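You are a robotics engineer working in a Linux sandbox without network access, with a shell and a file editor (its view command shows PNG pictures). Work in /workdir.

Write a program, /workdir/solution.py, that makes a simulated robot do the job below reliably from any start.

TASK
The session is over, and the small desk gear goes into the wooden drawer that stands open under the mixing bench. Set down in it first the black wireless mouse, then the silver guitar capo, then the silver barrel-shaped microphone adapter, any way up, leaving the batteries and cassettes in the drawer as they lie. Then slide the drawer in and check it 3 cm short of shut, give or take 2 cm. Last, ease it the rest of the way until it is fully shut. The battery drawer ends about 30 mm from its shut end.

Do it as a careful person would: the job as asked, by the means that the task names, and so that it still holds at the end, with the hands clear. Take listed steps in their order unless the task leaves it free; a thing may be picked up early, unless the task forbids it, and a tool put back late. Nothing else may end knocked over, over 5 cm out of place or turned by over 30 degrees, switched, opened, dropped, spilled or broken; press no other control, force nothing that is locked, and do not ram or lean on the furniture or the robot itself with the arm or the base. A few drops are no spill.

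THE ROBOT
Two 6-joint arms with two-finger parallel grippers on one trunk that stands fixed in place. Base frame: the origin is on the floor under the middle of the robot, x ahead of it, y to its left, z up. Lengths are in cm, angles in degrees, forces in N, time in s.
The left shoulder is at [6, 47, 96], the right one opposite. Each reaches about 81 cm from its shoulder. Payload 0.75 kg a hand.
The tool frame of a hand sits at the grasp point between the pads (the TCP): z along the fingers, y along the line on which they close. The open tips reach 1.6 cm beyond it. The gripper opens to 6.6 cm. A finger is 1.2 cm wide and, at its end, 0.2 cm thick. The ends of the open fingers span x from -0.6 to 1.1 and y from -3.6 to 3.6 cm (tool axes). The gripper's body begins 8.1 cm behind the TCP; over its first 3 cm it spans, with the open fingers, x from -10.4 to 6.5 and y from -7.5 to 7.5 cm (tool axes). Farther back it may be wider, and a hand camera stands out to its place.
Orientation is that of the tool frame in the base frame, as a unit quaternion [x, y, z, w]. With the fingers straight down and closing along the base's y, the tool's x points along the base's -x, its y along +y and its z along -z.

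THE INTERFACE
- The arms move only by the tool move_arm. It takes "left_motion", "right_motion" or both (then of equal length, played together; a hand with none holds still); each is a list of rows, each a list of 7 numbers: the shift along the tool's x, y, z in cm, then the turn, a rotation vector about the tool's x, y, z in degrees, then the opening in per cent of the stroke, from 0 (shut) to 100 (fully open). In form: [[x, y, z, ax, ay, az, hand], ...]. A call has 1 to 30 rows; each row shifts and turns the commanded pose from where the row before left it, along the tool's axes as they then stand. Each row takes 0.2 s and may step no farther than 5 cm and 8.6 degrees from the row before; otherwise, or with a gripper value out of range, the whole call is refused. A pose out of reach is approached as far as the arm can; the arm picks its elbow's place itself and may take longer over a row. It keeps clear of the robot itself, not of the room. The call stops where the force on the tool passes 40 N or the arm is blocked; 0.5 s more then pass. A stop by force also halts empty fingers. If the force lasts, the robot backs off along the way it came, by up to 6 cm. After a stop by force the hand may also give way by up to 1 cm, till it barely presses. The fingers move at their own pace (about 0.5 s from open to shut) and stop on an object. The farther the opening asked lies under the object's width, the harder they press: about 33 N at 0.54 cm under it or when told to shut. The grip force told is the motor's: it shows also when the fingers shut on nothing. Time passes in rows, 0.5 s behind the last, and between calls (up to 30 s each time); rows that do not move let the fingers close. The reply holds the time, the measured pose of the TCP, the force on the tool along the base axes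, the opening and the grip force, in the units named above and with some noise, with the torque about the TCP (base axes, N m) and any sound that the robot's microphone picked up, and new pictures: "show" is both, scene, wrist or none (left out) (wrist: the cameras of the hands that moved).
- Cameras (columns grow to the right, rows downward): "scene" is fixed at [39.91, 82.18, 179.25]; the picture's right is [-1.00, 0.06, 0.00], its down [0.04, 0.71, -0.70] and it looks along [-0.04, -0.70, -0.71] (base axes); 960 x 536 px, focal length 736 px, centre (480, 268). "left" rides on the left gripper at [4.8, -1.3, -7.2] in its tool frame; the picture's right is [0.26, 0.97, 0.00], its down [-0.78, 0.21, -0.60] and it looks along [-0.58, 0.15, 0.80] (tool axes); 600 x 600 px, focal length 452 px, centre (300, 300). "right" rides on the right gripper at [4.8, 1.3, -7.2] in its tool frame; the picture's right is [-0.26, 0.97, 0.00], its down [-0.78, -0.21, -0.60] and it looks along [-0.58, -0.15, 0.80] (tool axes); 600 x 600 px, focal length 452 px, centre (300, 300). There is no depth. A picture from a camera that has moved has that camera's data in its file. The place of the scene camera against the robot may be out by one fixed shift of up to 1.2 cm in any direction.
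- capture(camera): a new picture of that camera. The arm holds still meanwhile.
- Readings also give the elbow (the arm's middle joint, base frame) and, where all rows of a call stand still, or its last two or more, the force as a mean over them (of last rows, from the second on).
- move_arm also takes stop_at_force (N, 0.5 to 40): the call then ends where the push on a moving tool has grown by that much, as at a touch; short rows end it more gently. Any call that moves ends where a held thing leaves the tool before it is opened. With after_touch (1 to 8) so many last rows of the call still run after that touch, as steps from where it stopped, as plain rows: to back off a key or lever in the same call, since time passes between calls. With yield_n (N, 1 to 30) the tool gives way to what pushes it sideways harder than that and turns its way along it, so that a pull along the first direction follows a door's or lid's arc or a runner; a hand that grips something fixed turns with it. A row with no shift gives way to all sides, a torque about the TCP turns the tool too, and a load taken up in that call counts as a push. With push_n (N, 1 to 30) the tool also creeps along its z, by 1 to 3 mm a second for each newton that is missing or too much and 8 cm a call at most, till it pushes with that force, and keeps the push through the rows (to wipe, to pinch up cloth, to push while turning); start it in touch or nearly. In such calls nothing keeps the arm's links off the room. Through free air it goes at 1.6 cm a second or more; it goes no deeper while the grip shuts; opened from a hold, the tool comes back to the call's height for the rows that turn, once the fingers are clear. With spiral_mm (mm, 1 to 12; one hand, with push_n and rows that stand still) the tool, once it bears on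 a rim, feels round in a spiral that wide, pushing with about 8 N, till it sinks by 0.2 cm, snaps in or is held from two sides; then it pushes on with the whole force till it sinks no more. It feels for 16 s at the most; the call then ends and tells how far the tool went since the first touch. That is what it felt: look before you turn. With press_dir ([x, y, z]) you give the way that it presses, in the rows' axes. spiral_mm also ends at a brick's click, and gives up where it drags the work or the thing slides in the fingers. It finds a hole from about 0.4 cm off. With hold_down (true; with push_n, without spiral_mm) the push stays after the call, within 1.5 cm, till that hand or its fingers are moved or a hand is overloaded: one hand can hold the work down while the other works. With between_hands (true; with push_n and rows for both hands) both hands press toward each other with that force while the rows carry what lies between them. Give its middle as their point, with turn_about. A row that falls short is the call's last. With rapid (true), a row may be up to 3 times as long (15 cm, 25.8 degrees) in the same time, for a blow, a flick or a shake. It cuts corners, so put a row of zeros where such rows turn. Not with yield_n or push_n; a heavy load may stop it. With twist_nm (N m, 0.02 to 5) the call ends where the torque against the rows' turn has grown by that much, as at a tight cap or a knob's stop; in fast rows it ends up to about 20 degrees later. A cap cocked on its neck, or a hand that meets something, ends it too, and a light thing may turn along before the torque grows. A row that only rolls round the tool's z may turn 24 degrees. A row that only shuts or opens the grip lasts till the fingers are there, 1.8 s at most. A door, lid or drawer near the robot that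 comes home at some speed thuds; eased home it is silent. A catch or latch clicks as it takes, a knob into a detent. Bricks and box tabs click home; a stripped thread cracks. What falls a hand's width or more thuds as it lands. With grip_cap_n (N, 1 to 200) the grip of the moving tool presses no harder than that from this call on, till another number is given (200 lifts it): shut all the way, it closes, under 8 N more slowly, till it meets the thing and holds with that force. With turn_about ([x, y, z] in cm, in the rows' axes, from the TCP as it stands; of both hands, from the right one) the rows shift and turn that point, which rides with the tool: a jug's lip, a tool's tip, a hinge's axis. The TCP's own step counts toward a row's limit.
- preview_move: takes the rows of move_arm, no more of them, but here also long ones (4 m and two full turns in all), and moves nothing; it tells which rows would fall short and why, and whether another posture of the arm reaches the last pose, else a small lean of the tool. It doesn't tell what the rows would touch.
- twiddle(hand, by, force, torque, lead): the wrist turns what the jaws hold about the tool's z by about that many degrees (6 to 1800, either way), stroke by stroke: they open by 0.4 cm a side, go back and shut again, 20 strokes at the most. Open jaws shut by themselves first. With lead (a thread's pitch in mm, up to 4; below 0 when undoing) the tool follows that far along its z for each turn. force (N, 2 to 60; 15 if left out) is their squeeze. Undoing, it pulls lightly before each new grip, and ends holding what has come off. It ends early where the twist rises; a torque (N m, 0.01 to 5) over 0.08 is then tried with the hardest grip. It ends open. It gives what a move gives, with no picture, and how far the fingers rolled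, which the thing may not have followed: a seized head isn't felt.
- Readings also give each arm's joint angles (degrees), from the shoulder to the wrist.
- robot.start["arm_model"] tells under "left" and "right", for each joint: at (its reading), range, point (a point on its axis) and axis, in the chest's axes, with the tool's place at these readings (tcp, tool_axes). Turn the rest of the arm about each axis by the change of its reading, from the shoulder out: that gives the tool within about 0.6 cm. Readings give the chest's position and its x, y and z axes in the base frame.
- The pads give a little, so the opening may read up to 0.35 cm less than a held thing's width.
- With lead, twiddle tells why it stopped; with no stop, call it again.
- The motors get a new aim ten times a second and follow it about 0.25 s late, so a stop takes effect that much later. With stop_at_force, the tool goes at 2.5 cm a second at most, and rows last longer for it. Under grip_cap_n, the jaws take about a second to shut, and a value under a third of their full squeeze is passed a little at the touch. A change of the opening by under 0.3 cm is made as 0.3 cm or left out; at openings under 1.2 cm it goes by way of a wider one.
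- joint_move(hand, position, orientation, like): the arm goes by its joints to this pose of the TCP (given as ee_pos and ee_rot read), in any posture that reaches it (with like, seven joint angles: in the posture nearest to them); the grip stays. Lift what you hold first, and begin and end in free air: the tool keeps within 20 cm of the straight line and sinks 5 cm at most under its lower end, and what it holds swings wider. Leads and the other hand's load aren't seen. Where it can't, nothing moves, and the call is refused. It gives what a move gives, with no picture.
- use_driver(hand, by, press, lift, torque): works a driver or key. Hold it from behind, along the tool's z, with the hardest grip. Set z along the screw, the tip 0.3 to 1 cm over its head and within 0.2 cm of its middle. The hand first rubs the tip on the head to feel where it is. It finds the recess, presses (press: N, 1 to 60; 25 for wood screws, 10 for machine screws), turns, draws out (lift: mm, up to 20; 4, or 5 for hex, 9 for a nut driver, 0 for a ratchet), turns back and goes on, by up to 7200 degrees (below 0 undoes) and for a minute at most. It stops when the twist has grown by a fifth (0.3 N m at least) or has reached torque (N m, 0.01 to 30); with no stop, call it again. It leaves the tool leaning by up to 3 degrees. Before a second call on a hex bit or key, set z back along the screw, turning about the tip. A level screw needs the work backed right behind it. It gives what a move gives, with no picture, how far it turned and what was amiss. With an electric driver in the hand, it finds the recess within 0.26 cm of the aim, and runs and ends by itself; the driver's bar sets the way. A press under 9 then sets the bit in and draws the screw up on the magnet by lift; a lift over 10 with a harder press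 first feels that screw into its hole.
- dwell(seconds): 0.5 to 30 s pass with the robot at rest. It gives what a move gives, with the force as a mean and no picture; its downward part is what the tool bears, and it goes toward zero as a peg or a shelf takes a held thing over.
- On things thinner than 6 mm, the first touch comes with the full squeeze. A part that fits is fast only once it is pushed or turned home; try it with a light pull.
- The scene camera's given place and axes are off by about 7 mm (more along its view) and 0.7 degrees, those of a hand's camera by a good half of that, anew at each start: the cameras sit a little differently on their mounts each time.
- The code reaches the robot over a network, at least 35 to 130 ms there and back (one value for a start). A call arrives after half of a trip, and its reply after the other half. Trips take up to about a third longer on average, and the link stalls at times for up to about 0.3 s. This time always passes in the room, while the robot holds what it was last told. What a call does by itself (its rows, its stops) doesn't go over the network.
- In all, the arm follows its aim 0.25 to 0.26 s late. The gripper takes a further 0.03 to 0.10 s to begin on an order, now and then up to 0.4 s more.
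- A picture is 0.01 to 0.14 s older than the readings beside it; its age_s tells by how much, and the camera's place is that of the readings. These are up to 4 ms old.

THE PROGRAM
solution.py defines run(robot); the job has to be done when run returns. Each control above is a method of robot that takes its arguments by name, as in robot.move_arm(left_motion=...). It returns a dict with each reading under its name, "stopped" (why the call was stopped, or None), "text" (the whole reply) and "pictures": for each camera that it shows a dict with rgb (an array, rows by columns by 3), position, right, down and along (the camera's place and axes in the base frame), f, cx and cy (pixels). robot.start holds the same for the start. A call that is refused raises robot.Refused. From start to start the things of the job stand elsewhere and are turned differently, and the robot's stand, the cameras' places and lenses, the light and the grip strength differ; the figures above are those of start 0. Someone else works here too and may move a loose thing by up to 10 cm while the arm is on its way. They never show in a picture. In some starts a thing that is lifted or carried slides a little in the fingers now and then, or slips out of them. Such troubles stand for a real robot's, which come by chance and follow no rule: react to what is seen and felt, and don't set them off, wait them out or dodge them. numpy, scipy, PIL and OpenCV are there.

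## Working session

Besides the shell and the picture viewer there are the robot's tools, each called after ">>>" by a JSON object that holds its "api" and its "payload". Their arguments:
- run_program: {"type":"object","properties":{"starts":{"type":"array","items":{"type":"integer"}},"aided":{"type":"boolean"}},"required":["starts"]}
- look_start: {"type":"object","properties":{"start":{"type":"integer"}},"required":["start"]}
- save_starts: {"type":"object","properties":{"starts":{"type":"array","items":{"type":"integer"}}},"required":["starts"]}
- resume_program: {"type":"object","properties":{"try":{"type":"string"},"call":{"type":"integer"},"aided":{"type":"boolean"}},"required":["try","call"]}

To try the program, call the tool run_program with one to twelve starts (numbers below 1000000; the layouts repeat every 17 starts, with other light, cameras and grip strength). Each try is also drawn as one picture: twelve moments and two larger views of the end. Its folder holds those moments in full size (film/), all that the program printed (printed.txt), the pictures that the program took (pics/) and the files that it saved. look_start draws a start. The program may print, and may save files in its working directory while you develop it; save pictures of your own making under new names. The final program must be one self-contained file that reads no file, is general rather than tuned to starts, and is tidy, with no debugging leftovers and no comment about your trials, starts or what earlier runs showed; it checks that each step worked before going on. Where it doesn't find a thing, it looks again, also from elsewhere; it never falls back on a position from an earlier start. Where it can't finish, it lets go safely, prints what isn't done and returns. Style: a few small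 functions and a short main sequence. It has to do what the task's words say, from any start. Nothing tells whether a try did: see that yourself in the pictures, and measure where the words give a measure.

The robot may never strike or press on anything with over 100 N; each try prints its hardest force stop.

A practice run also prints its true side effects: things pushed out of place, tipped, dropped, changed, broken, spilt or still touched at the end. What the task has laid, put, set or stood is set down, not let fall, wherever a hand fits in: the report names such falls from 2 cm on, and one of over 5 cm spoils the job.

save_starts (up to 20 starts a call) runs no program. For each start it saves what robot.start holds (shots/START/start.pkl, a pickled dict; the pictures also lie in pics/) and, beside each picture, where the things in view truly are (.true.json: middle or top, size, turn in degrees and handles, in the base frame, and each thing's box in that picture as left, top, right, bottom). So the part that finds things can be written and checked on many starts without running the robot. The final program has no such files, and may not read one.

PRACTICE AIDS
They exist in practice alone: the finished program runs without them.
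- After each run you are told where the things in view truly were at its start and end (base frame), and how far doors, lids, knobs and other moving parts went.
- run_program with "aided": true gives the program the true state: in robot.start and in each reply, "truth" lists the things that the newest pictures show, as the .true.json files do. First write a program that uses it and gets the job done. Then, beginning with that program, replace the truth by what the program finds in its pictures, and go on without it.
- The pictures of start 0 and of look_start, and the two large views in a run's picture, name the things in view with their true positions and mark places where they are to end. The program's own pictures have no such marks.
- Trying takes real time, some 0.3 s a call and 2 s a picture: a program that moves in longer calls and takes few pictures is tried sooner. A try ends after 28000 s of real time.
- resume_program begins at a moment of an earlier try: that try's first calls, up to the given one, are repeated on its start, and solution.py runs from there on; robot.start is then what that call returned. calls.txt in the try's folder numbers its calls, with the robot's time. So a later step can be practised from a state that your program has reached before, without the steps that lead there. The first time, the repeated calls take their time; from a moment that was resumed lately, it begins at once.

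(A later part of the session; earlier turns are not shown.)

>>> {"api": "run_program", "payload": {"starts": [143,145], "aided": true}}

```text
start 143: the program ran to its end; ended at 644 s after 301 calls; force stops 1, the hardest at 58 N; side effects: none; picture: runs/026_start143/film.png
truly, at the start (base frame, cm): wireless mouse middle [65.3, 13.3, 85.5], turned -124.0 degrees; battery drawer tray top [59.8, -8.0, 71.6], turned -90.0 degrees; guitar capo middle [66.8, -9.7, 84.6], turned 71.0 degrees; microphone barrel adapter middle [65.3, -19.7, 84.9], turned 169.0 degrees; battery drawer middle [54.0, -8.0, 73.6], slid to 22.0 (shut 0.0, open 30.0); rechargeable cell middle [44.5, -6.2, 72.3], turned -81.0 degrees; rechargeable cell middle [47.9, -5.7, 72.3], turned -81.0 degrees; rechargeable cell middle [51.0, -6.0, 72.3], turned -93.0 degrees; rechargeable cell middle [44.7, 1.3, 72.3], turned -90.0 degrees; rechargeable cell middle [54.2, -5.7, 72.3], turned -83.0 degrees; rechargeable cell middle [47.9, 1.2, 72.3], turned -81.0 degrees; rechargeable cell middle [57.2, -6.2, 72.3], turned -85.0 degrees; rechargeable cell middle [51.5, 1.3, 72.3], turned -94.0 degrees; rechargeable cell middle [54.4, 1.2, 72.3], turned -99.0 degrees; rechargeable cell middle [44.8, 7.7, 72.3], turned -94.0 degrees; rechargeable cell middle [57.9, 0.7, 72.3], turned -97.0 degrees
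truly, at the end (base frame, cm): wireless mouse middle [77.3, -22.3, 73.1], turned -161.0 degrees; guitar capo middle [72.0, -14.5, 72.2], turned 87.0 degrees; battery drawer middle [76.0, -8.0, 73.6], slid to -0.0 (shut 0.0, open 30.0); arranger keyboard pitch bend lever middle [49.0, -55.0, 74.1], turned to -0.0 degrees (shut 0.0, open 42.0); arranger keyboard octave two c key middle [48.7, -61.2, 74.3], turned to -0.0 degrees (shut 0.0, open 3.0); arranger keyboard octave two d key middle [48.1, -63.6, 74.3], turned to -0.0 degrees (shut 0.0, open 3.0); arranger keyboard octave two c sharp key middle [51.7, -62.5, 75.2], turned to -0.0 degrees (shut 0.0, open 3.0); arranger keyboard octave two e key middle [48.7, -66.0, 74.3], turned to -0.0 degrees (shut 0.0, open 3.0); arranger keyboard octave two d sharp key middle [51.7, -64.7, 75.2], turned to -0.0 degrees (shut 0.0, open 3.0); arranger keyboard octave two f key middle [48.7, -67.9, 74.3], turned to -0.0 degrees (shut 0.0, open 3.0); arranger keyboard octave two g key middle [48.1, -70.3, 74.3], turned to -0.0 degrees (shut 0.0, open 3.0); arranger keyboard octave two f sharp key middle [51.7, -69.2, 75.2], turned to -0.0 degrees (shut 0.0, open 3.0); arranger keyboard octave two a key middle [48.1, -72.6, 74.3], turned to -0.0 degrees (shut 0.0, open 3.0)
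truly, parts that move: battery drawer slides from 0 (shut) to 300 (open) mm: 220 at the start, -0 to 220 on the way, -0 at the end; arranger keyboard pitch bend lever turns from 0 (shut) to 42 (open) degrees: -0 at the start, -0 to -0 on the way, -0 at the end; arranger keyboard octave two c key turns from 0 (shut) to 3 (open) degrees: -0 at the start, -0 to -0 on the way, -0 at the end; arranger keyboard octave two c sharp key turns from 0 (shut) to 3 (open) degrees: -0 at the start, -0 to -0 on the way, -0 at the end; arranger keyboard octave two e key turns from 0 (shut) to 3 (open) degrees: -0 at the start, -0 to -0 on the way, -0 at the end; arranger keyboard octave two d sharp key turns from 0 (shut) to 3 (open) degrees: -0 at the start, -0 to -0 on the way, -0 at the end; arranger keyboard octave two f key turns from 0 (shut) to 3 (open) degrees: -0 at the start, -0 to -0 on the way, -0 at the end; arranger keyboard octave two f sharp key turns from 0 (shut) to 3 (open) degrees: -0 at the start, -0 to -0 on the way, -0 at the end
mouse: set down in the drawer
capo: set down in the drawer
adapter: set down in the drawer
drawer: halted 3.3 cm short of shut
drawer: shut

start 145: the program ran to its end; ended at 509 s after 248 calls; force stops 0; side effects: none; picture: runs/026_start145/film.png
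truly, at the start (base frame, cm): wireless mouse middle [43.3, 48.9, 85.5], turned -160.0 degrees; battery drawer tray top [55.0, 29.6, 71.6], turned -45.0 degrees; guitar capo middle [69.0, 44.4, 84.6], turned 65.0 degrees; microphone barrel adapter middle [70.6, 27.7, 84.9], turned 145.0 degrees; battery drawer middle [50.9, 25.5, 73.6], slid to 22.0 (shut 0.0, open 30.0); rechargeable cell middle [35.3, 32.8, 72.3], turned -56.0 degrees; rechargeable cell middle [37.7, 34.9, 72.3], turned -40.0 degrees; rechargeable cell middle [40.2, 37.2, 72.3], turned -36.0 degrees; rechargeable cell middle [33.2, 30.1, 72.3], turned -49.0 degrees; rechargeable cell middle [42.4, 39.3, 72.3], turned -37.0 degrees; rechargeable cell middle [42.6, 30.3, 72.3], turned -49.0 degrees; rechargeable cell middle [40.1, 27.6, 72.3], turned -36.0 degrees; rechargeable cell middle [44.6, 32.2, 72.3], turned -54.0 degrees; rechargeable cell middle [37.7, 25.4, 72.3], turned -45.0 degrees; rechargeable cell middle [47.5, 34.4, 72.3], turned -52.0 degrees; cassette middle [50.0, 43.0, 72.1], turned -46.0 degrees
truly, at the end (base frame, cm): battery drawer middle [66.5, 41.0, 73.6], slid to -0.0 (shut 0.0, open 30.0); tone channel fader middle [49.6, 79.8, 91.1], slid to 0.0 (shut 0.0, open 6.0); phono channel fader middle [46.3, 83.1, 91.1], slid to 0.0 (shut 0.0, open 6.0); recorder record button middle [65.0, 62.7, 89.8], slid to -0.0 (shut 0.0, open 0.3); tape channel fader middle [43.0, 86.4, 91.1], slid to 0.0 (shut 0.0, open 6.0); recorder play button middle [66.9, 60.8, 89.8], slid to -0.0 (shut 0.0, open 0.3); master fader middle [58.7, 77.1, 91.1], slid to 4.5 (shut 0.0, open 6.0); recorder rewind button middle [68.8, 58.9, 89.8], slid to -0.0 (shut 0.0, open 0.3); drums channel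 fader middle [39.7, 89.7, 91.1], slid to 0.0 (shut 0.0, open 6.0)
truly, parts that move: battery drawer slides from 0 (shut) to 300 (open) mm: 220 at the start, -0 to 220 on the way, -0 at the end; tone channel fader slides from 0 (shut) to 60 (open) mm: 0 at the start, 0 to 0 on the way, 0 at the end; phono channel fader slides from 0 (shut) to 60 (open) mm: 0 at the start, 0 to 0 on the way, 0 at the end; recorder record button slides from 0 (shut) to 3 (open) mm: -0 at the start, -0 to -0 on the way, -0 at the end; tape channel fader slides from 0 (shut) to 60 (open) mm: 0 at the start, 0 to 0 on the way, 0 at the end; recorder play button slides from 0 (shut) to 3 (open) mm: -0 at the start, -0 to -0 on the way, -0 at the end; recorder rewind button slides from 0 (shut) to 3 (open) mm: -0 at the start, -0 to -0 on the way, -0 at the end; recorder stop button slides from 0 (shut) to 3 (open) mm: -0 at the start, -0 to -0 on the way, -0 at the end
mouse: set down in the drawer
capo: it no longer seems to lie there; looking again
capo: set down in the drawer
adapter: set down in the drawer
drawer: halted -0.9 cm short of shut, too far in
drawer: shut
```

```bash
cd /workdir && ls && ls src dev runs | head -120 && wc -l src/*.py && cat src/j_shut.py
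```

```text
dev
out.txt
pics
runs
shots
solution.py
src
start0
dev:
aided.py
b.sh
build.sh
cal.py
crop.py
drop.py
ed.py
env.py
exp1.py
exp2.py
exp3.py
f1.py
final.py
final_016.py
final_020.py
final_022.py
final_025.py
fit1.py
fit2.py
halts.pkl
heap.py
lay.py
lib.py
logs.py
m0_.png
m1.png
m1_.png
m2.png
m3.png
m4.png
m_adapter.png
m_capo.png
m_mouse.png
mask.png
mont.py
o.sh
o1.txt
o2.txt
o3.txt
o4.txt
p1.py
p2.py
p3.py
p4.py
plans.pkl
pnp.py
pnp0.py
q1.py
q10.py
q11.py
q12.py
q13.py
q14.py
q2.py
q3.py
q4.py
q5.py
q6.py
q7.py
q8.py
q9.py
r1.py
r2.py
r3.py
r4.py
r5.py
r6.py
r7.py
reach.py
s1.py
s2.py
s3.py
s4.py
s5.py
s6.py
s7.py
s8.py
sfm.py
src_012
src_013
src_016
src_020
src_022
src_025
summ.py
t1.py
t2.py
t3.py
trace.py
truth.py
u1.py
u2.py
u3.py
u4.py
u5.py
u6.py
u7.py
u8.py
u9.py
v1.py
v2.py
v3.py
v4.py
v5.py
v6.py

runs:
002_start0
003_start3
003_start4
004_start3
004_start4
005_start0
005_start5
006_start1
006_start12
006_start15
006_start2
006_start3
   90 src/a_head.py
  182 src/b_arm.py
  103 src/c_cal.py
  144 src/d_world.py
  110 src/e_plan.py
   84 src/f_desk.py
  129 src/g_things.py
   75 src/h_look.py
  102 src/i_stow.py
  124 src/j_shut.py
 1143 total


# ---------------------------------------------------------------- the drawer

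CHECK_AT = 3.0


class Push:
    """A way for one hand to slide the drawer in, with its shut fingertips on the front beside the handle."""

    def __init__(self, desk, arm):
        self.desk, self.arm, self.length = desk, arm, desk.opening
        bounds = [(-18, 18), (74, 78), (-60, 60), (5, 70), (-60, 60), (20, 70)]
        self.values, self.cost = search(self.costs, bounds, 1000, 25)

    def hands(self, openings, values=None):
        """The hand's poses at these openings: it turns from a first yaw and pitch to a last as it goes."""
        side, height, *angles = (self.values if values is None else values).T
        share = np.clip(np.divide(openings, self.length), 0, 1)
        yaw, pitch = (last + share * (first - last) for first, last in zip(angles[:2], angles[2:]))
        spots = self.desk.frame @ shift(FRONT_SET_BACK - openings, side, height)
        return spots @ hand_turn(yaw, pitch) @ shift(z=-TIP[2])

    def costs(self, values):
        frame, openings = self.desk.frame, np.linspace(self.length + 2.5, -0.5, 5)
        hands = self.hands(openings[:, None], values)
        cost = (((values - (0, 76.5, 0, 45, 0, 55)) / (20, 2, 60, 40, 40, 20)) ** 2).sum(1)
        cost += self.arm.strain(*hands, shift(z=12) @ hands[0])
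        cost += (excess(110 - self.arm.inverse(hands)[..., 2].min(0)) / 20) ** 2
        top, half = Solid(frame, [(0, 99), (-99, 199), (BENCH_TOP - 3, BENCH_TOP)]), HANDLE_HALF + 1
        for hand, face in zip(hands, FRONT_SET_BACK - np.minimum(openings, self.length)):
            body = carry(hand, HAND_BODY)
            handle = slab((face - HANDLE_OUT - 0.6, face), (-half, half), HANDLE_HEIGHT + 1, frame)
            cost += crowding(gap(np.concatenate([fingers(hand, 0.0), body], 1), [DECK, top, handle]), 2.0)
            cost += crowding(gap(body, [slab((face, 9), (-24, 24), DRAWER_TOP, frame)]), 2.0)
        return cost

    def reached(self):
        """The opening at which the front would touch the fingertips."""
        return FRONT_SET_BACK - carry(np.linalg.inv(self.desk.frame), fingers(self.arm.pose(), 0.0))[:, 0].max()

    def approach(self):
        start = self.hands(self.desk.opening + 2.5)
        self.arm.opening = 0.0
        self.arm.move(shift(z=12) @ start, above=CLEAR - 3)
        self.arm.settle(start, 1.5, 0.3)

    def slide(self, opening, pace):
        """Push steadily till the fingertips have come to an opening."""
        for _ in range(8):
            reached = self.reached()
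            if reached > opening + 0.25:
                self.arm.trace(self.hands(np.linspace(reached, opening, int((reached - opening) / pace) + 2)))

    def press_home(self, step=0.1):
        """Push on in small steps till the hand gets no farther though it pushes harder. False if that never comes."""
        places, pushes = [], []
        for _ in range(50):
            free = self.arm.nudge(step * self.desk.frame[:3, 0])
            places.append(self.reached())
            pushes.append(-self.arm.force() @ self.desk.frame[:3, 0])
            stalled = len(places) > 4 and places[-5] - places[-1] < 1.5 * step and pushes[-1] - pushes[-5] > 6
            if places[-1] < 1.3 and (stalled or not free):
                return True
        return False

    def withdraw(self):
        """Draw back, and measure from above how far the drawer stands open."""
        self.arm.move(self.hands(self.reached() + 4), 1.5)
        self.arm.move(shift(z=10) @ self.arm.pose())
        views = look_at(self.arm, carry(self.desk.frame, [(-3, 0, DRAWER_TOP)])[0])
        self.desk.opening = measure_opening(self.desk, views)


def check_drawer(desk, push):
    """Slide the drawer in and halt it short of shut."""
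    aim = CHECK_AT + 0.3  # a light drawer runs on a little
    for _ in range(3):
        push.approach()
        push.slide(aim + 3, 0.5)
        push.slide(aim, 0.25)
        felt = push.reached()
        push.withdraw()
        seen, desk.opening = desk.opening, max(desk.opening, felt)
        if desk.opening < CHECK_AT + 1.5:
            print(f"drawer: halted {seen:.1f} cm short of shut" + ("" if seen > CHECK_AT - 2 else ", too far in"))
            return
        aim = max(aim - 1, CHECK_AT - 1.2)
    raise Hitch(f"the drawer stands {desk.opening:.1f} cm open")


def shut_drawer(desk, push):
    """Ease the drawer in until it bears on its end."""
    for _ in range(3):
        push.approach()
        push.slide(1.5, 0.2)
        home = push.press_home()
        push.withdraw()
        if home and desk.opening < 0.25:
            print("drawer: shut")
            return
    raise Hitch(f"the drawer stands {desk.opening:.1f} cm open")


# ---------------------------------------------------------------- the job


def run(robot):
    arms = [Arm(robot, "left"), Arm(robot, "right")]
    to_do = [f"stowing the {thing.name}" for thing in THINGS] + ["checking the drawer", "shutting the drawer"]
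    try:
        desk = explore(arms)
        for thing in THINGS:
            stow(arms, desk, thing)
            to_do.pop(0)
        push = min((Push(desk, arm) for arm in arms), key=lambda push: push.cost)
        park(arms[1 - arms.index(push.arm)])
        for step in (check_drawer, shut_drawer):
            step(desk, push)
            to_do.pop(0)
    except (Hitch, robot.Refused) as hitch:
        print(f"Stopped: {hitch}. Not done: {', '.join(to_do)}.")
    for arm in arms:
        stand_down(arm)
```

```bash
cd /workdir && cat runs/026_start143/out.txt | tail -80; echo ------; tail -60 runs/026_start145/out.txt
```

```text
201   424 find capo (50.5 -14.1 71.6 88) | 0.84(50.5 -14.1 71.8 88) 0.84(50.5 -14.1 71.7 88) 0.57(50.9 -14.0 71.8 178 flipped)
201   424 PRINT capo: set down in the drawer
201   424 look at [ 65.18 -19.5   84.  ]
205   437 find adapter (65.6 -19.5 84.0 167) | 0.65(65.6 -19.5 84.2 167) 0.64(65.6 -19.5 84.1 -13) 0.41(61.0 -28.0 84.1 89)
205   437 transfer adapter right  cost 2.3 [-6. 30.  1.] w 1.8 6.5 -> (48.8 -22.7 72.3 109 tilt 12) [-71.  21.  -6.] wary
205   437 look hover adapter
208   445  hover match 0.76 (65.9 -19.7 83.8 169)
220   459  feel [ 0.04  0.11 -0.16] [ 2.   3.6 -0.7] w 6.58
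222   465  width 1.66 31.9
242   494  feel [ 0.18  0.14 -0.85] [ 8.4 10.3  6.7] w 1.65
247   501 look at [ 48.84 -22.71  71.6 ]
251   512 find adapter (48.7 -23.0 71.6 110) | 0.58(48.7 -23.0 71.9 110) 0.58(48.7 -22.9 71.6 110)
251   512 PRINT adapter: set down in the drawer
251   512 push left 4.2 [ 18.    76.04   0.01  45.09 -13.4   61.22]
251   512 push right 1.8 [-14.19  75.76  -4.47  37.2   -0.58  55.78]
254   529    at 24.34 push -1.2
256   538    at 7.61 push 25.7
257   539    at 6.37 push 28.2
257   539    at 6.37 push 28.2
257   539    at 6.37 push 28.2
257   539    at 6.37 push 28.2
257   539    at 6.37 push 28.2
257   539    at 6.37 push 28.2
257   539    at 6.37 push 28.2
257   539  slide 6.3 reached 6.37
257   539    at 6.37 push 28.2
258   543    at 3.25 push 27.8
258   543    at 3.25 push 27.8
258   543    at 3.25 push 27.8
258   543    at 3.25 push 27.8
258   543    at 3.25 push 27.8
258   543    at 3.25 push 27.8
258   543    at 3.25 push 27.8
258   543    at 3.25 push 27.8
258   543  slide 3.3 reached 3.25
258   543    at 3.25 push 27.8
258   543    at 3.25 push 27.8
260   548 look at [57.19 -7.99 80.3 ]
265   563  seen 3.3
265   563 PRINT drawer: halted 3.3 cm short of shut
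268   580    at 5.91 push 0.7
269   586    at 2.33 push 29.3
270   587    at 1.53 push 28.6
270   587    at 1.53 push 28.6
270   587    at 1.53 push 28.6
270   587    at 1.53 push 28.6
270   587    at 1.53 push 28.6
270   587    at 1.53 push 28.6
270   587    at 1.53 push 28.6
270   587  slide 1.5 reached 1.53
271   589    at 1.49 push 28.2
272   590    at 1.40 push 23.3
273   591    at 1.32 push 27.2
274   592    at 1.21 push 28.4
275   594    at 1.08 push 30.3
276   595    at 1.07 push 26.9
277   596    at 0.85 push 28.3
278   597    at 0.80 push 23.0
279   598    at 0.65 push 26.1
280   600    at 0.68 push 26.4
281   601    at 0.62 push 24.8
282   602    at 0.47 push 26.5
283   603    at 0.41 push 28.1
284   605    at 0.28 push 28.6
285   606    at 0.14 push 27.3
286   607    at 0.03 push 29.5
287   608    at -0.02 push 29.3
288   610    at -0.12 push 28.0
289   611    at -0.22 push 28.7
290   612    at -0.26 push 34.8
291   613    at -0.22 push 31.1
292   615    STOP stopped in row 3 (ri  the force on the tool passed its limit at 58 N (the re bend 91.8
292   615    at -0.19 push 16.3
292   615    at -0.19 push 16.3
292   615  home True -0.19 [-16.3  -5.7   8.2]
292   615    at -0.19 push 16.3
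294   620 look at [57.19 -7.99 80.3 ]
299   636  seen -0.2
299   636 PRINT drawer: shut
301   644 end
------
200   399    at 6.22 push 12.8
200   399    at 6.22 push 12.8
200   399    at 6.22 push 12.8
200   399  slide 6.3 reached 6.22
200   399    at 6.22 push 12.8
201   402    at 3.22 push 11.9
201   402    at 3.22 push 11.9
201   402    at 3.22 push 11.9
201   402    at 3.22 push 11.9
201   402    at 3.22 push 11.9
201   402    at 3.22 push 11.9
201   402    at 3.22 push 11.9
201   402    at 3.22 push 11.9
201   402  slide 3.3 reached 3.22
201   402    at 3.22 push 11.9
201   402    at 3.22 push 11.9
203   407 look at [52.18 27.57 80.3 ]
209   426  seen -0.9
209   426 PRINT drawer: halted -0.9 cm short of shut, too far in
212   440    at 5.59 push -0.5
213   445    at 2.72 push 13.6
214   448    at 1.56 push 15.0
214   448    at 1.56 push 15.0
214   448    at 1.56 push 15.0
214   448    at 1.56 push 15.0
214   448    at 1.56 push 15.0
214   448    at 1.56 push 15.0
214   448    at 1.56 push 15.0
214   448  slide 1.5 reached 1.56
215   449    at 1.42 push 14.0
216   450    at 1.28 push 14.3
217   451    at 1.21 push 13.8
218   452    at 1.15 push 14.6
219   454    at 1.02 push 14.1
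220   455    at 0.97 push 14.2
221   456    at 0.78 push 14.5
222   457    at 0.71 push 15.2
223   458    at 0.66 push 13.1
224   460    at 0.57 push 13.4
225   461    at 0.44 push 13.6
226   462    at 0.37 push 13.2
227   463    at 0.30 push 13.8
228   464    at 0.21 push 14.1
229   466    at 0.02 push 15.5
230   467    at -0.05 push 14.3
231   468    at -0.11 push 14.8
232   469    at -0.27 push 14.1
233   470    at -0.26 push 14.0
234   471    at -0.39 push 15.1
235   473    at -0.40 push 17.1
236   474    at -0.39 push 18.3
237   475    at -0.40 push 19.9
238   476    at -0.40 push 21.6
238   476    at -0.40 push 21.6
238   476  home True -0.40 [-25.4  -5.3  11. ]
238   476    at -0.40 push 21.6
240   480 look at [52.18 27.57 80.3 ]
246   500  seen -0.7
246   500 PRINT drawer: shut
248   509 end
```

```bash
cd /workdir && ls runs/025_start143 && cat runs/025_start143/printed.txt && tail -130 runs/025_start143/calls.txt | cut -c1-260
```

```text
calls.txt
film
film.png
pics
printed.txt
solution.py
mouse: set down in the drawer
capo: set down in the drawer
adapter: set down in the drawer
drawer: halted 3.5 cm short of shut
Stopped: the drawer stands 1.1 cm open. Not done: shutting the drawer.
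203 410.8 s move_arm
204 412.3 s move_arm
205 419.0 s move_arm
206 422.8 s move_arm
207 422.9 s capture
208 427.4 s move_arm
209 427.6 s capture
210 436.0 s move_arm
211 436.1 s capture
212 440.6 s move_arm
213 440.7 s capture
214 448.5 s move_arm
215 449.8 s move_arm
216 449.9 s capture
217 451.6 s move_arm
218 452.6 s move_arm
219 453.9 s move_arm
220 455.0 s move_arm
221 456.2 s move_arm
222 457.3 s move_arm
223 458.3 s move_arm
224 459.4 s move_arm
225 460.5 s move_arm
226 461.5 s move_arm
227 462.7 s move_arm
228 467.6 s move_arm
229 468.6 s move_arm
230 470.5 s move_arm
231 475.6 s move_arm
232 476.6 s move_arm
233 478.1 s move_arm
234 479.8 s move_arm
235 481.5 s move_arm
236 482.5 s move_arm
237 483.5 s move_arm
238 484.6 s move_arm
239 485.6 s move_arm
240 486.7 s move_arm
241 487.7 s move_arm
242 488.8 s move_arm
243 489.8 s move_arm
244 490.8 s move_arm
245 491.9 s move_arm
246 492.9 s move_arm
247 493.9 s move_arm
248 495.2 s move_arm
249 496.2 s move_arm
250 497.2 s move_arm
251 499.1 s move_arm
252 501.1 s move_arm
253 502.6 s move_arm
254 508.6 s move_arm
255 508.8 s capture
256 513.2 s move_arm
257 513.3 s capture
258 521.4 s move_arm
259 526.8 s move_arm
260 530.7 s move_arm
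261 531.9 s move_arm
262 538.6 s move_arm
263 541.0 s move_arm
264 542.4 s move_arm
265 545.9 s move_arm
266 547.5 s move_arm
267 550.7 s move_arm
268 557.4 s move_arm
269 561.6 s move_arm
270 561.8 s capture
271 566.2 s move_arm
272 566.3 s capture
273 573.1 s move_arm
274 579.3 s move_arm
275 582.2 s move_arm
276 587.8 s move_arm
277 589.9 s move_arm
278 591.1 s move_arm
279 592.4 s move_arm
280 593.6 s move_arm
281 594.9 s move_arm
282 596.3 s move_arm
283 598.1 s move_arm
284 601.4 s move_arm
285 608.0 s move_arm
286 613.2 s move_arm
287 613.3 s capture
288 617.9 s move_arm
289 618.0 s capture
290 625.0 s move_arm
291 631.2 s move_arm
292 634.4 s move_arm
293 635.7 s move_arm
294 636.7 s move_arm
295 639.8 s move_arm
296 641.0 s move_arm
297 642.2 s move_arm
298 643.5 s move_arm
299 644.7 s move_arm
300 646.0 s move_arm
301 647.2 s move_arm
302 648.5 s move_arm
303 650.1 s move_arm
304 653.3 s move_arm
305 660.0 s move_arm
306 664.6 s move_arm
307 664.8 s capture
308 669.2 s move_arm
309 669.3 s capture
310 676.1 s move_arm
311 682.4 s move_arm
312 685.6 s move_arm
313 686.9 s move_arm
314 687.9 s move_arm
315 691.0 s move_arm
316 692.2 s move_arm
317 693.4 s move_arm
318 694.7 s move_arm
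319 695.9 s move_arm
320 697.2 s move_arm
321 698.4 s move_arm
322 699.7 s move_arm
323 700.9 s move_arm
324 702.6 s move_arm
325 705.8 s move_arm
326 712.5 s move_arm
327 717.1 s move_arm
328 717.2 s capture
329 721.7 s move_arm
330 721.8 s capture
331 728.6 s move_arm
332 729.4 s move_arm
```

```bash
cd /workdir && cat src/a_head.py src/b_arm.py
```

```text
"""Put the mouse, the capo and the adapter into the open drawer, check it short of shut, then shut it.

Lengths are in cm and angles in degrees. A pose is a 4 x 4 matrix, in the base frame unless said otherwise.
The bench frame lies on the floor under the bench's front edge, level with the middle of the drawer;
its x points into the bench.
"""
from collections import namedtuple
from contextlib import suppress
from itertools import combinations

import cv2
import numpy as np
from numpy.lib.stride_tricks import sliding_window_view
from scipy.ndimage import binary_dilation, label, maximum_filter
from scipy.spatial.transform import Rotation

# ---------------------------------------------------------------- geometry

RANDOM = np.random.default_rng(0)


def turn(axes, *angles):
    """Poses that turn about the given moving axes; the angles may be arrays."""
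    angles = np.stack(np.broadcast_arrays(*angles), -1)
    poses = np.tile(np.eye(4), (angles[..., 0].size, 1, 1))
    poses[:, :3, :3] = Rotation.from_euler(axes, angles.reshape(len(poses), -1), degrees=True).as_matrix()
    return poses.reshape(angles.shape[:-1] + (4, 4))


def shift(x=0.0, y=0.0, z=0.0):
    """Poses that only shift; the lengths may be arrays."""
    offsets = np.stack(np.broadcast_arrays(x, y, z), -1)
    poses = np.tile(np.eye(4), offsets.shape[:-1] + (1, 1))
    poses[..., :3, 3] = offsets
    return poses


def carry(poses, points):
    """The points (n x 3) as each of the poses places them."""
    return np.asarray(points) @ np.swapaxes(poses[..., :3, :3], -1, -2) + poses[..., None, :3, 3]


def grid(*axes):
    """All combinations of the values on the axes, one per row."""
    return np.stack(np.meshgrid(*axes, indexing="ij"), -1).reshape(-1, len(axes)).astype(float)


def block(xs, ys, zs, step=0.6):
    """Points that fill a box."""
    return grid(*(np.linspace(a, b, int(np.ceil((b - a) / step)) + 1) for a, b in (xs, ys, zs)))


def distance(pose, other):
    return np.linalg.norm((pose - other)[:3, 3])


def heading(poses, axis=0):
    return np.degrees(np.arctan2(poses[..., 1, axis], poses[..., 0, axis]))


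def laid_flat(poses, level):
    """The poses without their tilt and moved to a height; one that is mirrored stays so."""
    flat = shift(poses[..., 0, 3], poses[..., 1, 3], level) @ turn("Z", heading(poses))
    flat[..., 1] *= np.sign(np.linalg.det(poses))[..., None]
    return flat


def search(cost, bounds, tries=2000, rounds=50, brood=250):
    """The cheapest values between the bounds, and their cost: ever fewer of the best random tries walk downhill."""
    low, high = np.transpose(bounds).astype(float)
    values = RANDOM.uniform(low, high, (tries, len(low)))
    costs = cost(values)
    for stride, count in zip(np.geomspace(0.2, 0.01, rounds), np.geomspace(brood // 3, 2, rounds).astype(int)):
        best, shape = np.argsort(costs)[:count], (brood // count, count, len(low))
        steps = RANDOM.normal(0, stride, shape) * (RANDOM.random(shape) < 0.35) * (high - low)
        new = np.clip(values[best] + steps, low, high)
        costs = np.vstack([costs[best], cost(new.reshape(-1, len(low))).reshape(-1, count)])
        values, costs = np.vstack([values[None, best], new])[costs.argmin(0), np.arange(count)], costs.min(0)
    return values[costs.argmin()], costs.min()


def excess(values, limit=0.0):
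    return np.maximum(values - limit, 0.0)


def hand_turn(yaw, pitch, roll=0.0):
    """Fingers down, then tipped forward by pitch and sideways by roll; forward is at the heading yaw."""
    return turn("ZXY", yaw, roll, 180.0 - np.asarray(pitch))


# ---------------------------------------------------------------- the arms

UPPER_ARM, FOREARM, WRIST_TO_TCP, ELBOW_OFFSET = 30.594, 30.0, 19.97, 11.31
JOINT_LOW = np.array([-150, -80, 22, -140, 12, -165])
JOINT_HIGH = np.array([150, 67.5, 160, 140, 120, 165])
JOINT_EASE = np.array([20, 20, 30, 60, 20, 30])
JOINT_WEIGHT = np.array([1, 1, 3, 1, 1, 1])
SHOULDER_SLACK = 1.8  # friction holds the shoulder till its command has turned back this far
DRAW_IN = np.array([(0, -2.6, 0, 0, 0, 0), (0, 0.1, 0, 0, 0, 0), (0, 0, 4.7, 0, -1.5, 0), (0, 0, -0.7, 0, 0, 0)])
STROKE = 6.6
View = namedtuple("View", "arm joints width picture")


class Hitch(Exception):
    """A step did not work."""


class Slip(Hitch):
    """The thing held has left the fingers."""


class Arm:
    """One arm. Poses are true ones: the readings, corrected by the calibration in `error`."""

    def __init__(self, robot, side):
        self.robot, self.side, self.reply = robot, side, robot.start
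        self.sign = 1 if side == "left" else -1
        self.shoulder = np.array([6.0, 47.0 * self.sign, 96.0])
        self.error = np.zeros(12)  # six joint offsets, then the shift and the turn of the camera on its mount
        self.shoulder_way = 1  # 1 if it last lowered the arm, -1 if it raised it
        self.opening = STROKE
        self.load = []  # points on the thing held, in the tool frame

    def forward(self, joints):
        base, lift, bend, roll, tip, spin = np.moveaxis(joints, -1, 0)
        elbow = shift(*self.shoulder) @ turn("ZY", base, lift + ELBOW_OFFSET) @ shift(z=UPPER_ARM)
        wrist = elbow @ turn("Y", bend - ELBOW_OFFSET) @ shift(z=FOREARM)
        return wrist @ turn("ZYZ", roll, tip, spin) @ shift(z=WRIST_TO_TCP)

    def inverse(self, poses):
        """The joint angles for poses. Out of reach, the elbow comes out bent the wrong way."""
        x, y, z = np.moveaxis(poses[..., :3, 3] - WRIST_TO_TCP * poses[..., :3, 2] - self.shoulder, -1, 0)
        bend = np.arccos((x * x + y * y + z * z - UPPER_ARM**2 - FOREARM**2) / (2 * UPPER_ARM * FOREARM) + 0j)
        bend, overreach = bend.real, np.abs(bend.imag)
        lift = np.arctan2(np.hypot(x, y), z) - np.arctan2(FOREARM * np.sin(bend), UPPER_ARM + FOREARM * np.cos(bend))
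        base, lift, bend = np.degrees([np.arctan2(y, x), lift, bend - overreach])
        m = turn("YZ", -lift - bend, -base) @ poses
        wrist = np.degrees([np.arctan2(m[..., 1, 2], m[..., 0, 2]), np.arccos(np.clip(m[..., 2, 2], -1, 1)),
                            np.arctan2(m[..., 2, 1], -m[..., 2, 0])])
        return np.stack([base, lift - ELBOW_OFFSET, bend + ELBOW_OFFSET, *wrist], -1)

    def strain(self, *poses):
        """A cost that grows where one of the poses has a joint near the end of its range, and steeply beyond."""
        joints = self.inverse(np.array(np.broadcast_arrays(*poses))) - self.error[:6]
        beyond = np.maximum(JOINT_LOW - joints, joints - JOINT_HIGH).max(0)
        return (JOINT_WEIGHT * excess(1 + beyond / JOINT_EASE) ** 2 + 2 * excess(beyond)).sum(-1)

    def read_joints(self):
        return np.delete(self.reply[self.side + "_joint angles"], 2) * [-self.sign, 1, 1, -self.sign, 1, -self.sign]

    def pose(self):
        return self.forward(self.read_joints() + self.error[:6])

    def width(self):
        return self.reply[self.side + "_width"]

    def force(self):
        return np.array(self.reply[self.side + "_wrist_force"])

    def follow(self, goals, pace):
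        """Go through the goals joint by joint, by at most `pace` cm a row. False if the arm was stopped."""
        path = [self.read_joints()]
        for joints in self.inverse(np.reshape(goals, (-1, 4, 4))) - self.error[:6]:
            way = self.forward(np.linspace(path[-1], joints, 21))[:, :3, 3]
            length = 20 * np.linalg.norm(np.diff(way, axis=0), axis=1).max()
            count = int(max(length / pace, np.abs(joints - path[-1]).sum() / 8) + 0.999)
            path += list(np.linspace(path[-1], joints, count + 1)[1:])
        return self.send(path)

    def trace(self, poses):
        """Make the steps between the poses, without making up for how far the hand is off the first."""
        return self.send(self.inverse(poses) - self.error[:6])

    def nudge(self, offset):
        """Shift the fingertips a little with the wrist's joints at rest, for these move by jerks."""
        joints = self.read_joints()
        tips = carry(self.forward(joints + self.error[:6] + np.eye(4, 6, -1)), [TIP])[:, 0]
        change = np.linalg.solve((tips[1:] - tips[0]).T, offset)
        return self.send(np.linspace(joints, joints + np.append(change, (0, 0, 0)), 3))

    def send(self, path, **options):
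        """Play a path of joint angles; where the shoulder reverses, an added row takes up its slack."""
        told, slack = [path[0]], np.zeros(6)
        for before, after in zip(path, path[1:]):
            if (after[1] - before[1]) * self.shoulder_way < -0.05:
                self.shoulder_way *= -1
                slack[1] += self.shoulder_way * SHOULDER_SLACK
                told.append(before + slack)
            told.append(after + slack)
        poses = self.forward(np.array(told + told[-1:]))
        steps = np.linalg.inv(poses[:-1]) @ poses[1:]
        turns = Rotation.from_matrix(steps[:, :3, :3]).as_rotvec(degrees=True)
        rows = np.c_[steps[:, :3, 3], turns, np.full(len(steps), 100 * self.opening / STROKE)].tolist()
        for first in range(0, len(rows), 30):
            self.reply = self.robot.move_arm(**{self.side + "_motion": rows[first:first + 30]}, **options)
            stopped = self.reply["stopped"] or ""
            if stopped:
                self.shoulder_way = 1
            if self.load and (self.width() < 0.4 or "left the tool" in stopped):
                self.load = []
                raise Slip("it slipped out of the fingers")
            if stopped:
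                return False
        return True

    def lowest(self, poses):
        """The height of the lowest point of the hand and its load, at these poses."""
        return carry(poses, np.vstack([HAND_BODY, fingers(np.eye(4), self.opening), *self.load]))[..., 2].min(-1)

    def route(self, goal, above):
        """Poses on the way to the goal, raised at the shoulder so that the hand and its load pass above a height."""
        start, end = self.inverse(np.array([self.pose(), goal]))
        path = np.linspace(start, end, int(np.abs(end - start).max() / 8) + 2)
        for _ in range(4):
            path[:, 1] -= excess(above - self.lowest(self.forward(path)))
        return [*self.forward(path), goal]

    def legs(self, start, goal):
        """The joint angles at the poses, and how many turns of drawing in a move between them begins with."""
        start, end = self.inverse(np.array(np.broadcast_arrays(start, goal)))
        return start, end, excess((np.minimum(end[..., 2], 52) - start[..., 2]) // 4).astype(int)

    def draw_in(self, goal):
        """Near full stretch, shoulder and elbow moving together read as a hard push; so they take turns."""
        start, _, count = self.legs(self.pose(), goal)
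        if count:
            self.follow(self.forward(start + np.cumsum(np.tile(DRAW_IN, (count, 1)), 0)), 3.0)

    def course(self, start, goal):
        """Poses that the hand passes on a move between these."""
        start, end, count = self.legs(start, goal)
        drawn = start + count[..., None] * DRAW_IN.sum(0)
        return self.forward(np.concatenate([np.linspace(start, drawn, 4), np.linspace(drawn, end, 9)[1:]]))

    def move(self, goal, pace=3.0, above=0.0):
        """Go to the goal, passing above a height if one is given."""
        for attempt in range(6):
            if above or attempt:
                self.draw_in(goal)
            if self.follow(self.route(goal, above), pace):
                return
        raise Hitch(f"the {self.side} arm is held up")

    def settle(self, goal, pace, within):
        """Move, and work against the joints' friction till the hand is that near the goal, or so along each axis."""
        for _ in range(8):
            self.move(goal, pace)
            if np.linalg.norm((self.pose() - goal)[:3, 3] / within) < 1:
                return

    def feel_down(self, goal, step=0.4):
        """Creep down till the hand or its load comes to rest, a little past the goal at most; then ease off."""
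        heights = [(self.pose() - goal)[2, 3]]
        while heights[-1] > -1.6 and len(heights) < 60:
            self.follow(shift(z=heights[-1] - step) @ goal, 1.0)
            heights.append((self.pose() - goal)[2, 3])
            patience = 4 if heights[-1] < 1.1 else 8
            if len(heights) > patience and heights[-1 - patience] - heights[-1] < step:
                self.move(shift(z=0.4) @ self.pose())
                break

    def grip(self, opening):
        """Move the fingers, gently at first so that they flick nothing away."""
        self.opening, self.load = min(opening, STROKE), []
        for force in (7, 200):
            self.send([self.read_joints()] * 2, grip_cap_n=force)

    def let_go(self):
        self.grip(self.width() + 1.2)

    def look(self):
        return View(self, self.read_joints(), self.width(), self.robot.capture(camera=self.side)["pictures"][self.side])
```

```bash
cd /workdir && cat src/f_desk.py; cat dev/u1.py; cat dev/u3.py; cat dev/trace.py; cat dev/build.sh
```

```text
# ---------------------------------------------------------------- seeing the bench and the drawer


def straight_edges(views):
    """The straight edges seen from above: for both ends of each, the camera's place and a ray that sinks by 1."""
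    places, rays = [], []
    for view in views:
        grey = (255 * (cv2.cvtColor(view.picture["rgb"], cv2.COLOR_RGB2GRAY) / 255) ** 0.6).astype(np.uint8)
        ends = cv2.createLineSegmentDetector().detect(grey)[0]
        ends = np.zeros((0, 2, 2)) if ends is None else ends.reshape(-1, 2, 2)
        ends = ends[np.linalg.norm(ends[:, 0] - ends[:, 1], axis=1) > 35] - centre_of(view.picture)
        found = np.insert(ends / view.picture["f"], 2, 1, axis=2) @ camera(view)[:3, :3].T
        rays += list(found[(found[..., 2] < -0.3).all(1)].reshape(-1, 3))
        places += [camera(view)[:3, 3]] * (len(rays) - len(places))
    places, rays = np.reshape(places, (-1, 3)), np.reshape(rays, (-1, 3))
    return places, rays / -rays[:, 2:]


def at_height(edges, height):
    places, rays = edges
    return places + rays * (places[:, 2:] - height)


def support(edges, frames, lines, blur):
    """How much of the edges runs along level lines: each is a height, the axis it crosses, where, and its span."""
    total = 0
    for height, axis, place, low, high in lines:
        ends = carry(np.linalg.inv(frames), at_height(edges, height))
        place, low, high = (np.reshape(value, (-1, 1)) for value in (place, low, high))
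        off, along = (ends[..., axis] - place) / blur, np.clip(ends[..., 1 - axis], low, high)
        length = np.abs(along[..., ::2] - along[..., 1::2])
        total += (np.sqrt(length) * np.exp(-(off[..., ::2] ** 2 + off[..., 1::2] ** 2) / 2)).sum(-1)
    return total


def desk_lines(opening):
    front, half = FRONT_SET_BACK - opening, DRAWER_HALF
    bench = [(BENCH_TOP, 0, 0, -60, 60), (BENCH_TOP - 3, 0, 0, -60, 60)]
    fronts = [(DRAWER_TOP - below, 0, front + back, -half - 3, half + 3)
              for below, back in ((0, 0), (0, 2), (0.9, FRONT_THICKNESS))]
    sides = [(height, 1, side * (half + out), front, 0) for side in (1, -1)
             for height, out in ((DRAWER_TOP - 0.9, 0.8), (DRAWER_TOP - 0.9, 0), (DRAWER_FLOOR, 0))]
    return bench, fronts, sides


def find_desk(views):
    """The bench with its open drawer, or None. Any edge may be the bench's; the drawer has to fit to it."""
    edges = straight_edges(views)
    first, second = at_height(edges, BENCH_TOP).reshape(-1, 2, 3).transpose(1, 0, 2)
    yaws = np.degrees(np.arctan2(*(second - first).T[1::-1])) % 180 - 90
    distances = (turn("Z", yaws)[:, :3, 0] * first).sum(1)
    guesses = np.c_[yaws, distances][(distances > 30) & (distances < 75)]

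    def frames(yaw, distance, side=0.0):
        return turn("Z", yaw) @ shift(distance, side)

    def fit(yaw, distance, side, opening, blur):
        return support(edges, frames(yaw, distance, side), sum(desk_lines(opening), []), blur)

    found, sides, openings = [], np.arange(-45, 45, 0.5), np.arange(8, 32, 0.5)
    for yaw, distance in guesses[np.argsort(-support(edges, frames(*guesses.T), desk_lines(0)[0], 0.6))[:40]]:
        walls = support(edges, frames(yaw, distance, sides), desk_lines(20)[2], 0.6)
        for side in sides[np.argsort(-walls * (walls == maximum_filter(walls, 9)))[:4]]:
            opening = openings[support(edges, frames(yaw, distance, side), desk_lines(openings)[1], 0.6).argmax()]
            found.append((yaw, distance, side, opening))
    if not found:
        return None
    best = np.array(found[fit(*np.transpose(found), 0.6).argmax()])
    best = search(lambda values: -fit(*values.T, 0.35), np.c_[best - 2, best + 2], 300, 20, 60)[0]
    parts = [support(edges, frames(*best[:3]), lines, 0.5)[0] for lines in desk_lines(best[3])]
    return Desk(frames(*best[:3]), best[3]) if min(parts) > 12 else None


def measure_opening(desk, views):
    """How far the nearly shut drawer stands open, by its front's lower edge and its handle against the bench's edge."""
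    slips, openings = grid(np.arange(-1, 1, 0.1), np.arange(-1, 10, 0.1)).T
    front = FRONT_SET_BACK - openings
    lines = [(FRONT_BOTTOM, 0, front, -DRAWER_HALF, DRAWER_HALF), *desk_lines(0)[0]]
    handle = [(HANDLE_HEIGHT, 0, front - HANDLE_OUT + side, -HANDLE_HALF, HANDLE_HALF) for side in (-0.45, 0.45)]
    edges, frames = straight_edges(views), desk.frame @ shift(slips)
    fits = support(edges, frames, lines, 0.25) + 3 * support(edges, frames, handle, 0.25) - 20 * slips**2
    return openings[fits.argmax()]
# collect the views of every drawer measurement in logged runs
import sys; sys.path.insert(0,'dev')
from env import *
out=[]
for name in RUNS('005','006','011','012','013','014','018','019','021'):
    if not os.path.exists(f'runs/{name}/log.pkl'): continue
    try:
        arms,views,V,fr=getrun(name); desk=desk_of(name,views)
    except Exception as e: print(name,'skip',repr(e)[:60]); continue
    L=pickle.load(open(f'runs/{name}/log.pkl','rb')); n=0; felt=None
    for e in L[1:]:
        if e[0]=='capture': n+=1
        if e[0]=='say' and e[1].startswith(' slide'): felt=float(e[1].split()[-1])
        if e[0]=='say' and e[1].startswith(' home'): felt=0
        if e[0]=='say' and e[1].startswith(' seen'):
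            tr=[t for v in V[n-2:n] for t in v['truth'] or [] if t['name']=='battery drawer']
            out.append((name,desk.frame,straight_edges(views[n-2:n]),float(e[1].split()[1]),felt,tr[0] if tr else None))
pickle.dump(out,open('dev/halts.pkl','wb')); print(len(out)); print([o[5] for o in out if o[5]][0])
import sys; sys.path.insert(0,'dev')
from env import *
D=pickle.load(open('dev/halts.pkl','rb'))
slips, openings = grid(np.arange(-1, 1.01, 0.1), np.arange(-1, 10, 0.1)).T
front = FRONT_SET_BACK - openings
P=[]
for name,frame,edges,seen,felt,tr in D:
    S=lambda lines,b=0.25: support(edges,frame@shift(slips),lines,b)
    P.append((S([(FRONT_BOTTOM, 0, front, -DRAWER_HALF, DRAWER_HALF)]),
      S([(HANDLE_HEIGHT, 0, front - HANDLE_OUT + side, -HANDLE_HALF, HANDLE_HALF) for side in (-0.45, 0.45)]),
      S(desk_lines(0)[0][:1]),S(desk_lines(0)[0][1:]),
      S([(z,0,np.where(x<0,x,99),lo,hi) for z,_,x,lo,hi in desk_lines(openings)[1][:1]])))
for w in [(1,1,1,1,0),(1,2,1,1,0),(1,3,1,1,0),(0,1,1,1,0),(1,3,1,1,.5)]:
  for lab,pen in [('lim1',0*slips),('lim.5',999*(np.abs(slips)>0.51)),('q20',20*slips**2),('q40',40*slips**2)]:
    r=[]
    for p,(name,frame,edges,seen,felt,tr) in zip(P,D):
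        f=np.dot(w,p)-pen; o=openings[f.argmax()]; ref=tr['now'] if tr else felt
        r.append((o-ref,f[np.abs(openings-o)>0.7].max()/f.max(),bool(tr),ref))
    r=np.array(r); t=r[:,2]>0; h=r[:,3]>0.5
    print(w,lab,'halt true %.2f max %.2f, felt min %.2f max %.2f rival %.2f %.2f | shut %.2f %.2f rival %.2f %.2f'%(r[t&h,0].mean(),np.abs(r[t&h,0]).max(),r[~t&h,0].min(),r[~t&h,0].max(),r[h,1].mean(),r[h,1].max(),r[~h,0].min(),r[~h,0].max(),r[~h,1].mean(),r[~h,1].max()))
print()
for w in [(1,1,1,1,0),(1,3,1,1,0),(2,3,1,1,0),(2,4,2,2,0)]:
    rows=[]
    for p,(name,frame,edges,seen,felt,tr) in zip(P,D):
        f=np.dot(w,p)-20*slips**2; o=openings[f.argmax()]; ref=tr['now'] if tr else felt
        g=np.where(np.abs(openings-ref)>0.6,f,0); good=f[np.abs(openings-ref)<=0.6].max()
        rows.append((good-g.max(),name[-8:],ref,openings[g.argmax()],good))
    print(w); 
    for r in sorted(rows)[:5]: print('   margin %.1f %s ref %.1f rival %.1f of %.0f'%r)


# ======== development tracing
import pickle, time, sys, traceback
np.set_printoptions(precision=2, suppress=True, linewidth=170)
_LOG = []; _OUT = open('out.txt', 'w'); _T = [0.0]; _N = [0]; _print = print
def say(*a):
    _print('%3d %5.0f' % (_N[0], _T[0]), *a, file=_OUT, flush=True); _LOG.append(('say', ' '.join(map(str, a)), None))
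def print(*a):
    _print(*a); say('PRINT', *a)
class Rec:
    def __init__(self, robot):
        self.r, self.start, self.Refused = robot, robot.start, robot.Refused
        _LOG.append(('start', {}, dict(robot.start)))
    def __getattr__(self, name):
        def call(**kw):
            reply = getattr(self.r, name)(**kw); _N[0] += 1; _T[0] = reply.get('t', _T[0])
            _LOG.append((name, kw, dict(reply)))
            t = reply.get('text', '').lower()
            if 'heard' in t: say('   HEARD', t[t.index('heard'):][:20].split(chr(10))[0])
            if reply.get('stopped'):
                side = 'left' if 'left_motion' in kw else 'right'
                say('   STOP', reply['stopped'][:20], reply['stopped'][30:85], 'bend', reply[side + '_joint angles'][3])
            return reply
        return call
def _ypr(P):
    a = Rotation.from_matrix(P[:3, :3] @ np.diag([-1, 1, -1])).as_euler('ZXY', degrees=True); return np.array([a[0], -a[2], a[1]]).round()
def _p(P): return '(%.1f %.1f %.1f %.0f%s)' % (*P[:3, 3], heading(P), (' flipped' if np.linalg.det(P) < 0 else '') + (' tilt %.0f' % np.degrees(np.arccos(min(P[2, 2], 1))) if P[2, 2] < 0.999 else ''))
def _wrap(owner, name, before=None, after=None):
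    f = owner[name] if isinstance(owner, dict) else getattr(owner, name)
    def g(*a, **k):
        if before: before(*a, **k)
        r = f(*a, **k)
        if after: after(r, *a, **k)
        return r
    owner.__setitem__(name, g) if isinstance(owner, dict) else setattr(owner, name, g)
_G = globals(); _M = []
_wrap(_G, 'survey', lambda *a: say('look survey'))
_wrap(_G, 'look_at', lambda arm, t: say('look at', t))
_wrap(_G, 'calibrate', None, lambda r, arms, v: (say('pairs', r, arms[0].error, arms[1].error), np.save('cal.npy', [a.error for a in arms])))
_wrap(_G, 'find_desk', None, lambda d, v: d and (say('desk', _p(d.frame), d.opening.round(1)), pickle.dump((d.frame, d.opening), open('desk.pkl', 'wb'))))
_wrap(_G, 'find_contents', None, lambda r, *a: say('contents', [np.ravel(b[:2]) for p, b in r]))
_wrap(_G, 'match', None, lambda r, d, th, v, g, rad, spin, tilt=0: _M.append(r) if rad > 1.3 else say(' hover match %.2f' % r[1], _p(r[0])))
_wrap(_G, 'find_thing', lambda *a: _M.clear(), lambda r, d, th, v: (say('find', th.name, r and _p(d.poses[th.name]), '|', *['%.2f%s' % (s, _p(p)) for p, s in sorted(_M, key=lambda m: -m[1])[:3]]), _LOG.append(('found', th.name, dict(d.poses)))))
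_wrap(_G, 'transfer', lambda d, th, p, wary: (say('transfer', th.name, p.arm.side, 'relay' if p.helper else '', 'cost %.1f' % p.cost, _ypr(p.grasp), 'w %.1f %.1f' % (p.width, p.opening), '->', _p(p.release @ p.held), _ypr(p.release), 'wary' if wary else ''), say('look hover', th.name)))
_wrap(Arm, 'feel_down', None, lambda r, a, goal: say(' feel', (a.pose() - goal)[:3, 3], a.force(), 'w', a.width()))
_wrap(Push, 'press_home', None, lambda r, p: say(' home', r, '%.2f' % p.reached(), p.arm.force()))
_wrap(Arm, 'grip', None, lambda r, a, o: o == 0 and say(' width', a.width(), a.reply[a.side + '_grip_force']))
_wrap(Push, '__init__', None, lambda r, p, d, a: say('push', a.side, '%.1f' % p.cost, p.values))
_wrap(Push, 'slide', None, lambda r, p, o, pace: say(' slide', o, 'reached %.2f' % p.reached()))
_wrap(_G, 'measure_opening', None, lambda r, *a: say(' seen %.1f' % r))
_run = run
def run(robot):
    try:
        _run(Rec(robot))
    except Exception:
        say(traceback.format_exc()); raise
    finally:
        say('end'); pickle.dump(_LOG, open('log.pkl', 'wb'))
_wrap(Push, 'reached', None, lambda r, p: say('   at %.2f push %.1f' % (r, -p.arm.force() @ p.desk.frame[:3, 0])))
#!/bin/sh
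cd /workdir; cat src/[a-y]_*.py > dev/final.py
if [ "$1" = final ]; then cp dev/final.py solution.py; else cat dev/final.py dev/trace.py > solution.py; fi
python -m pyflakes dev/final.py 2>/dev/null; wc -l solution.py
```

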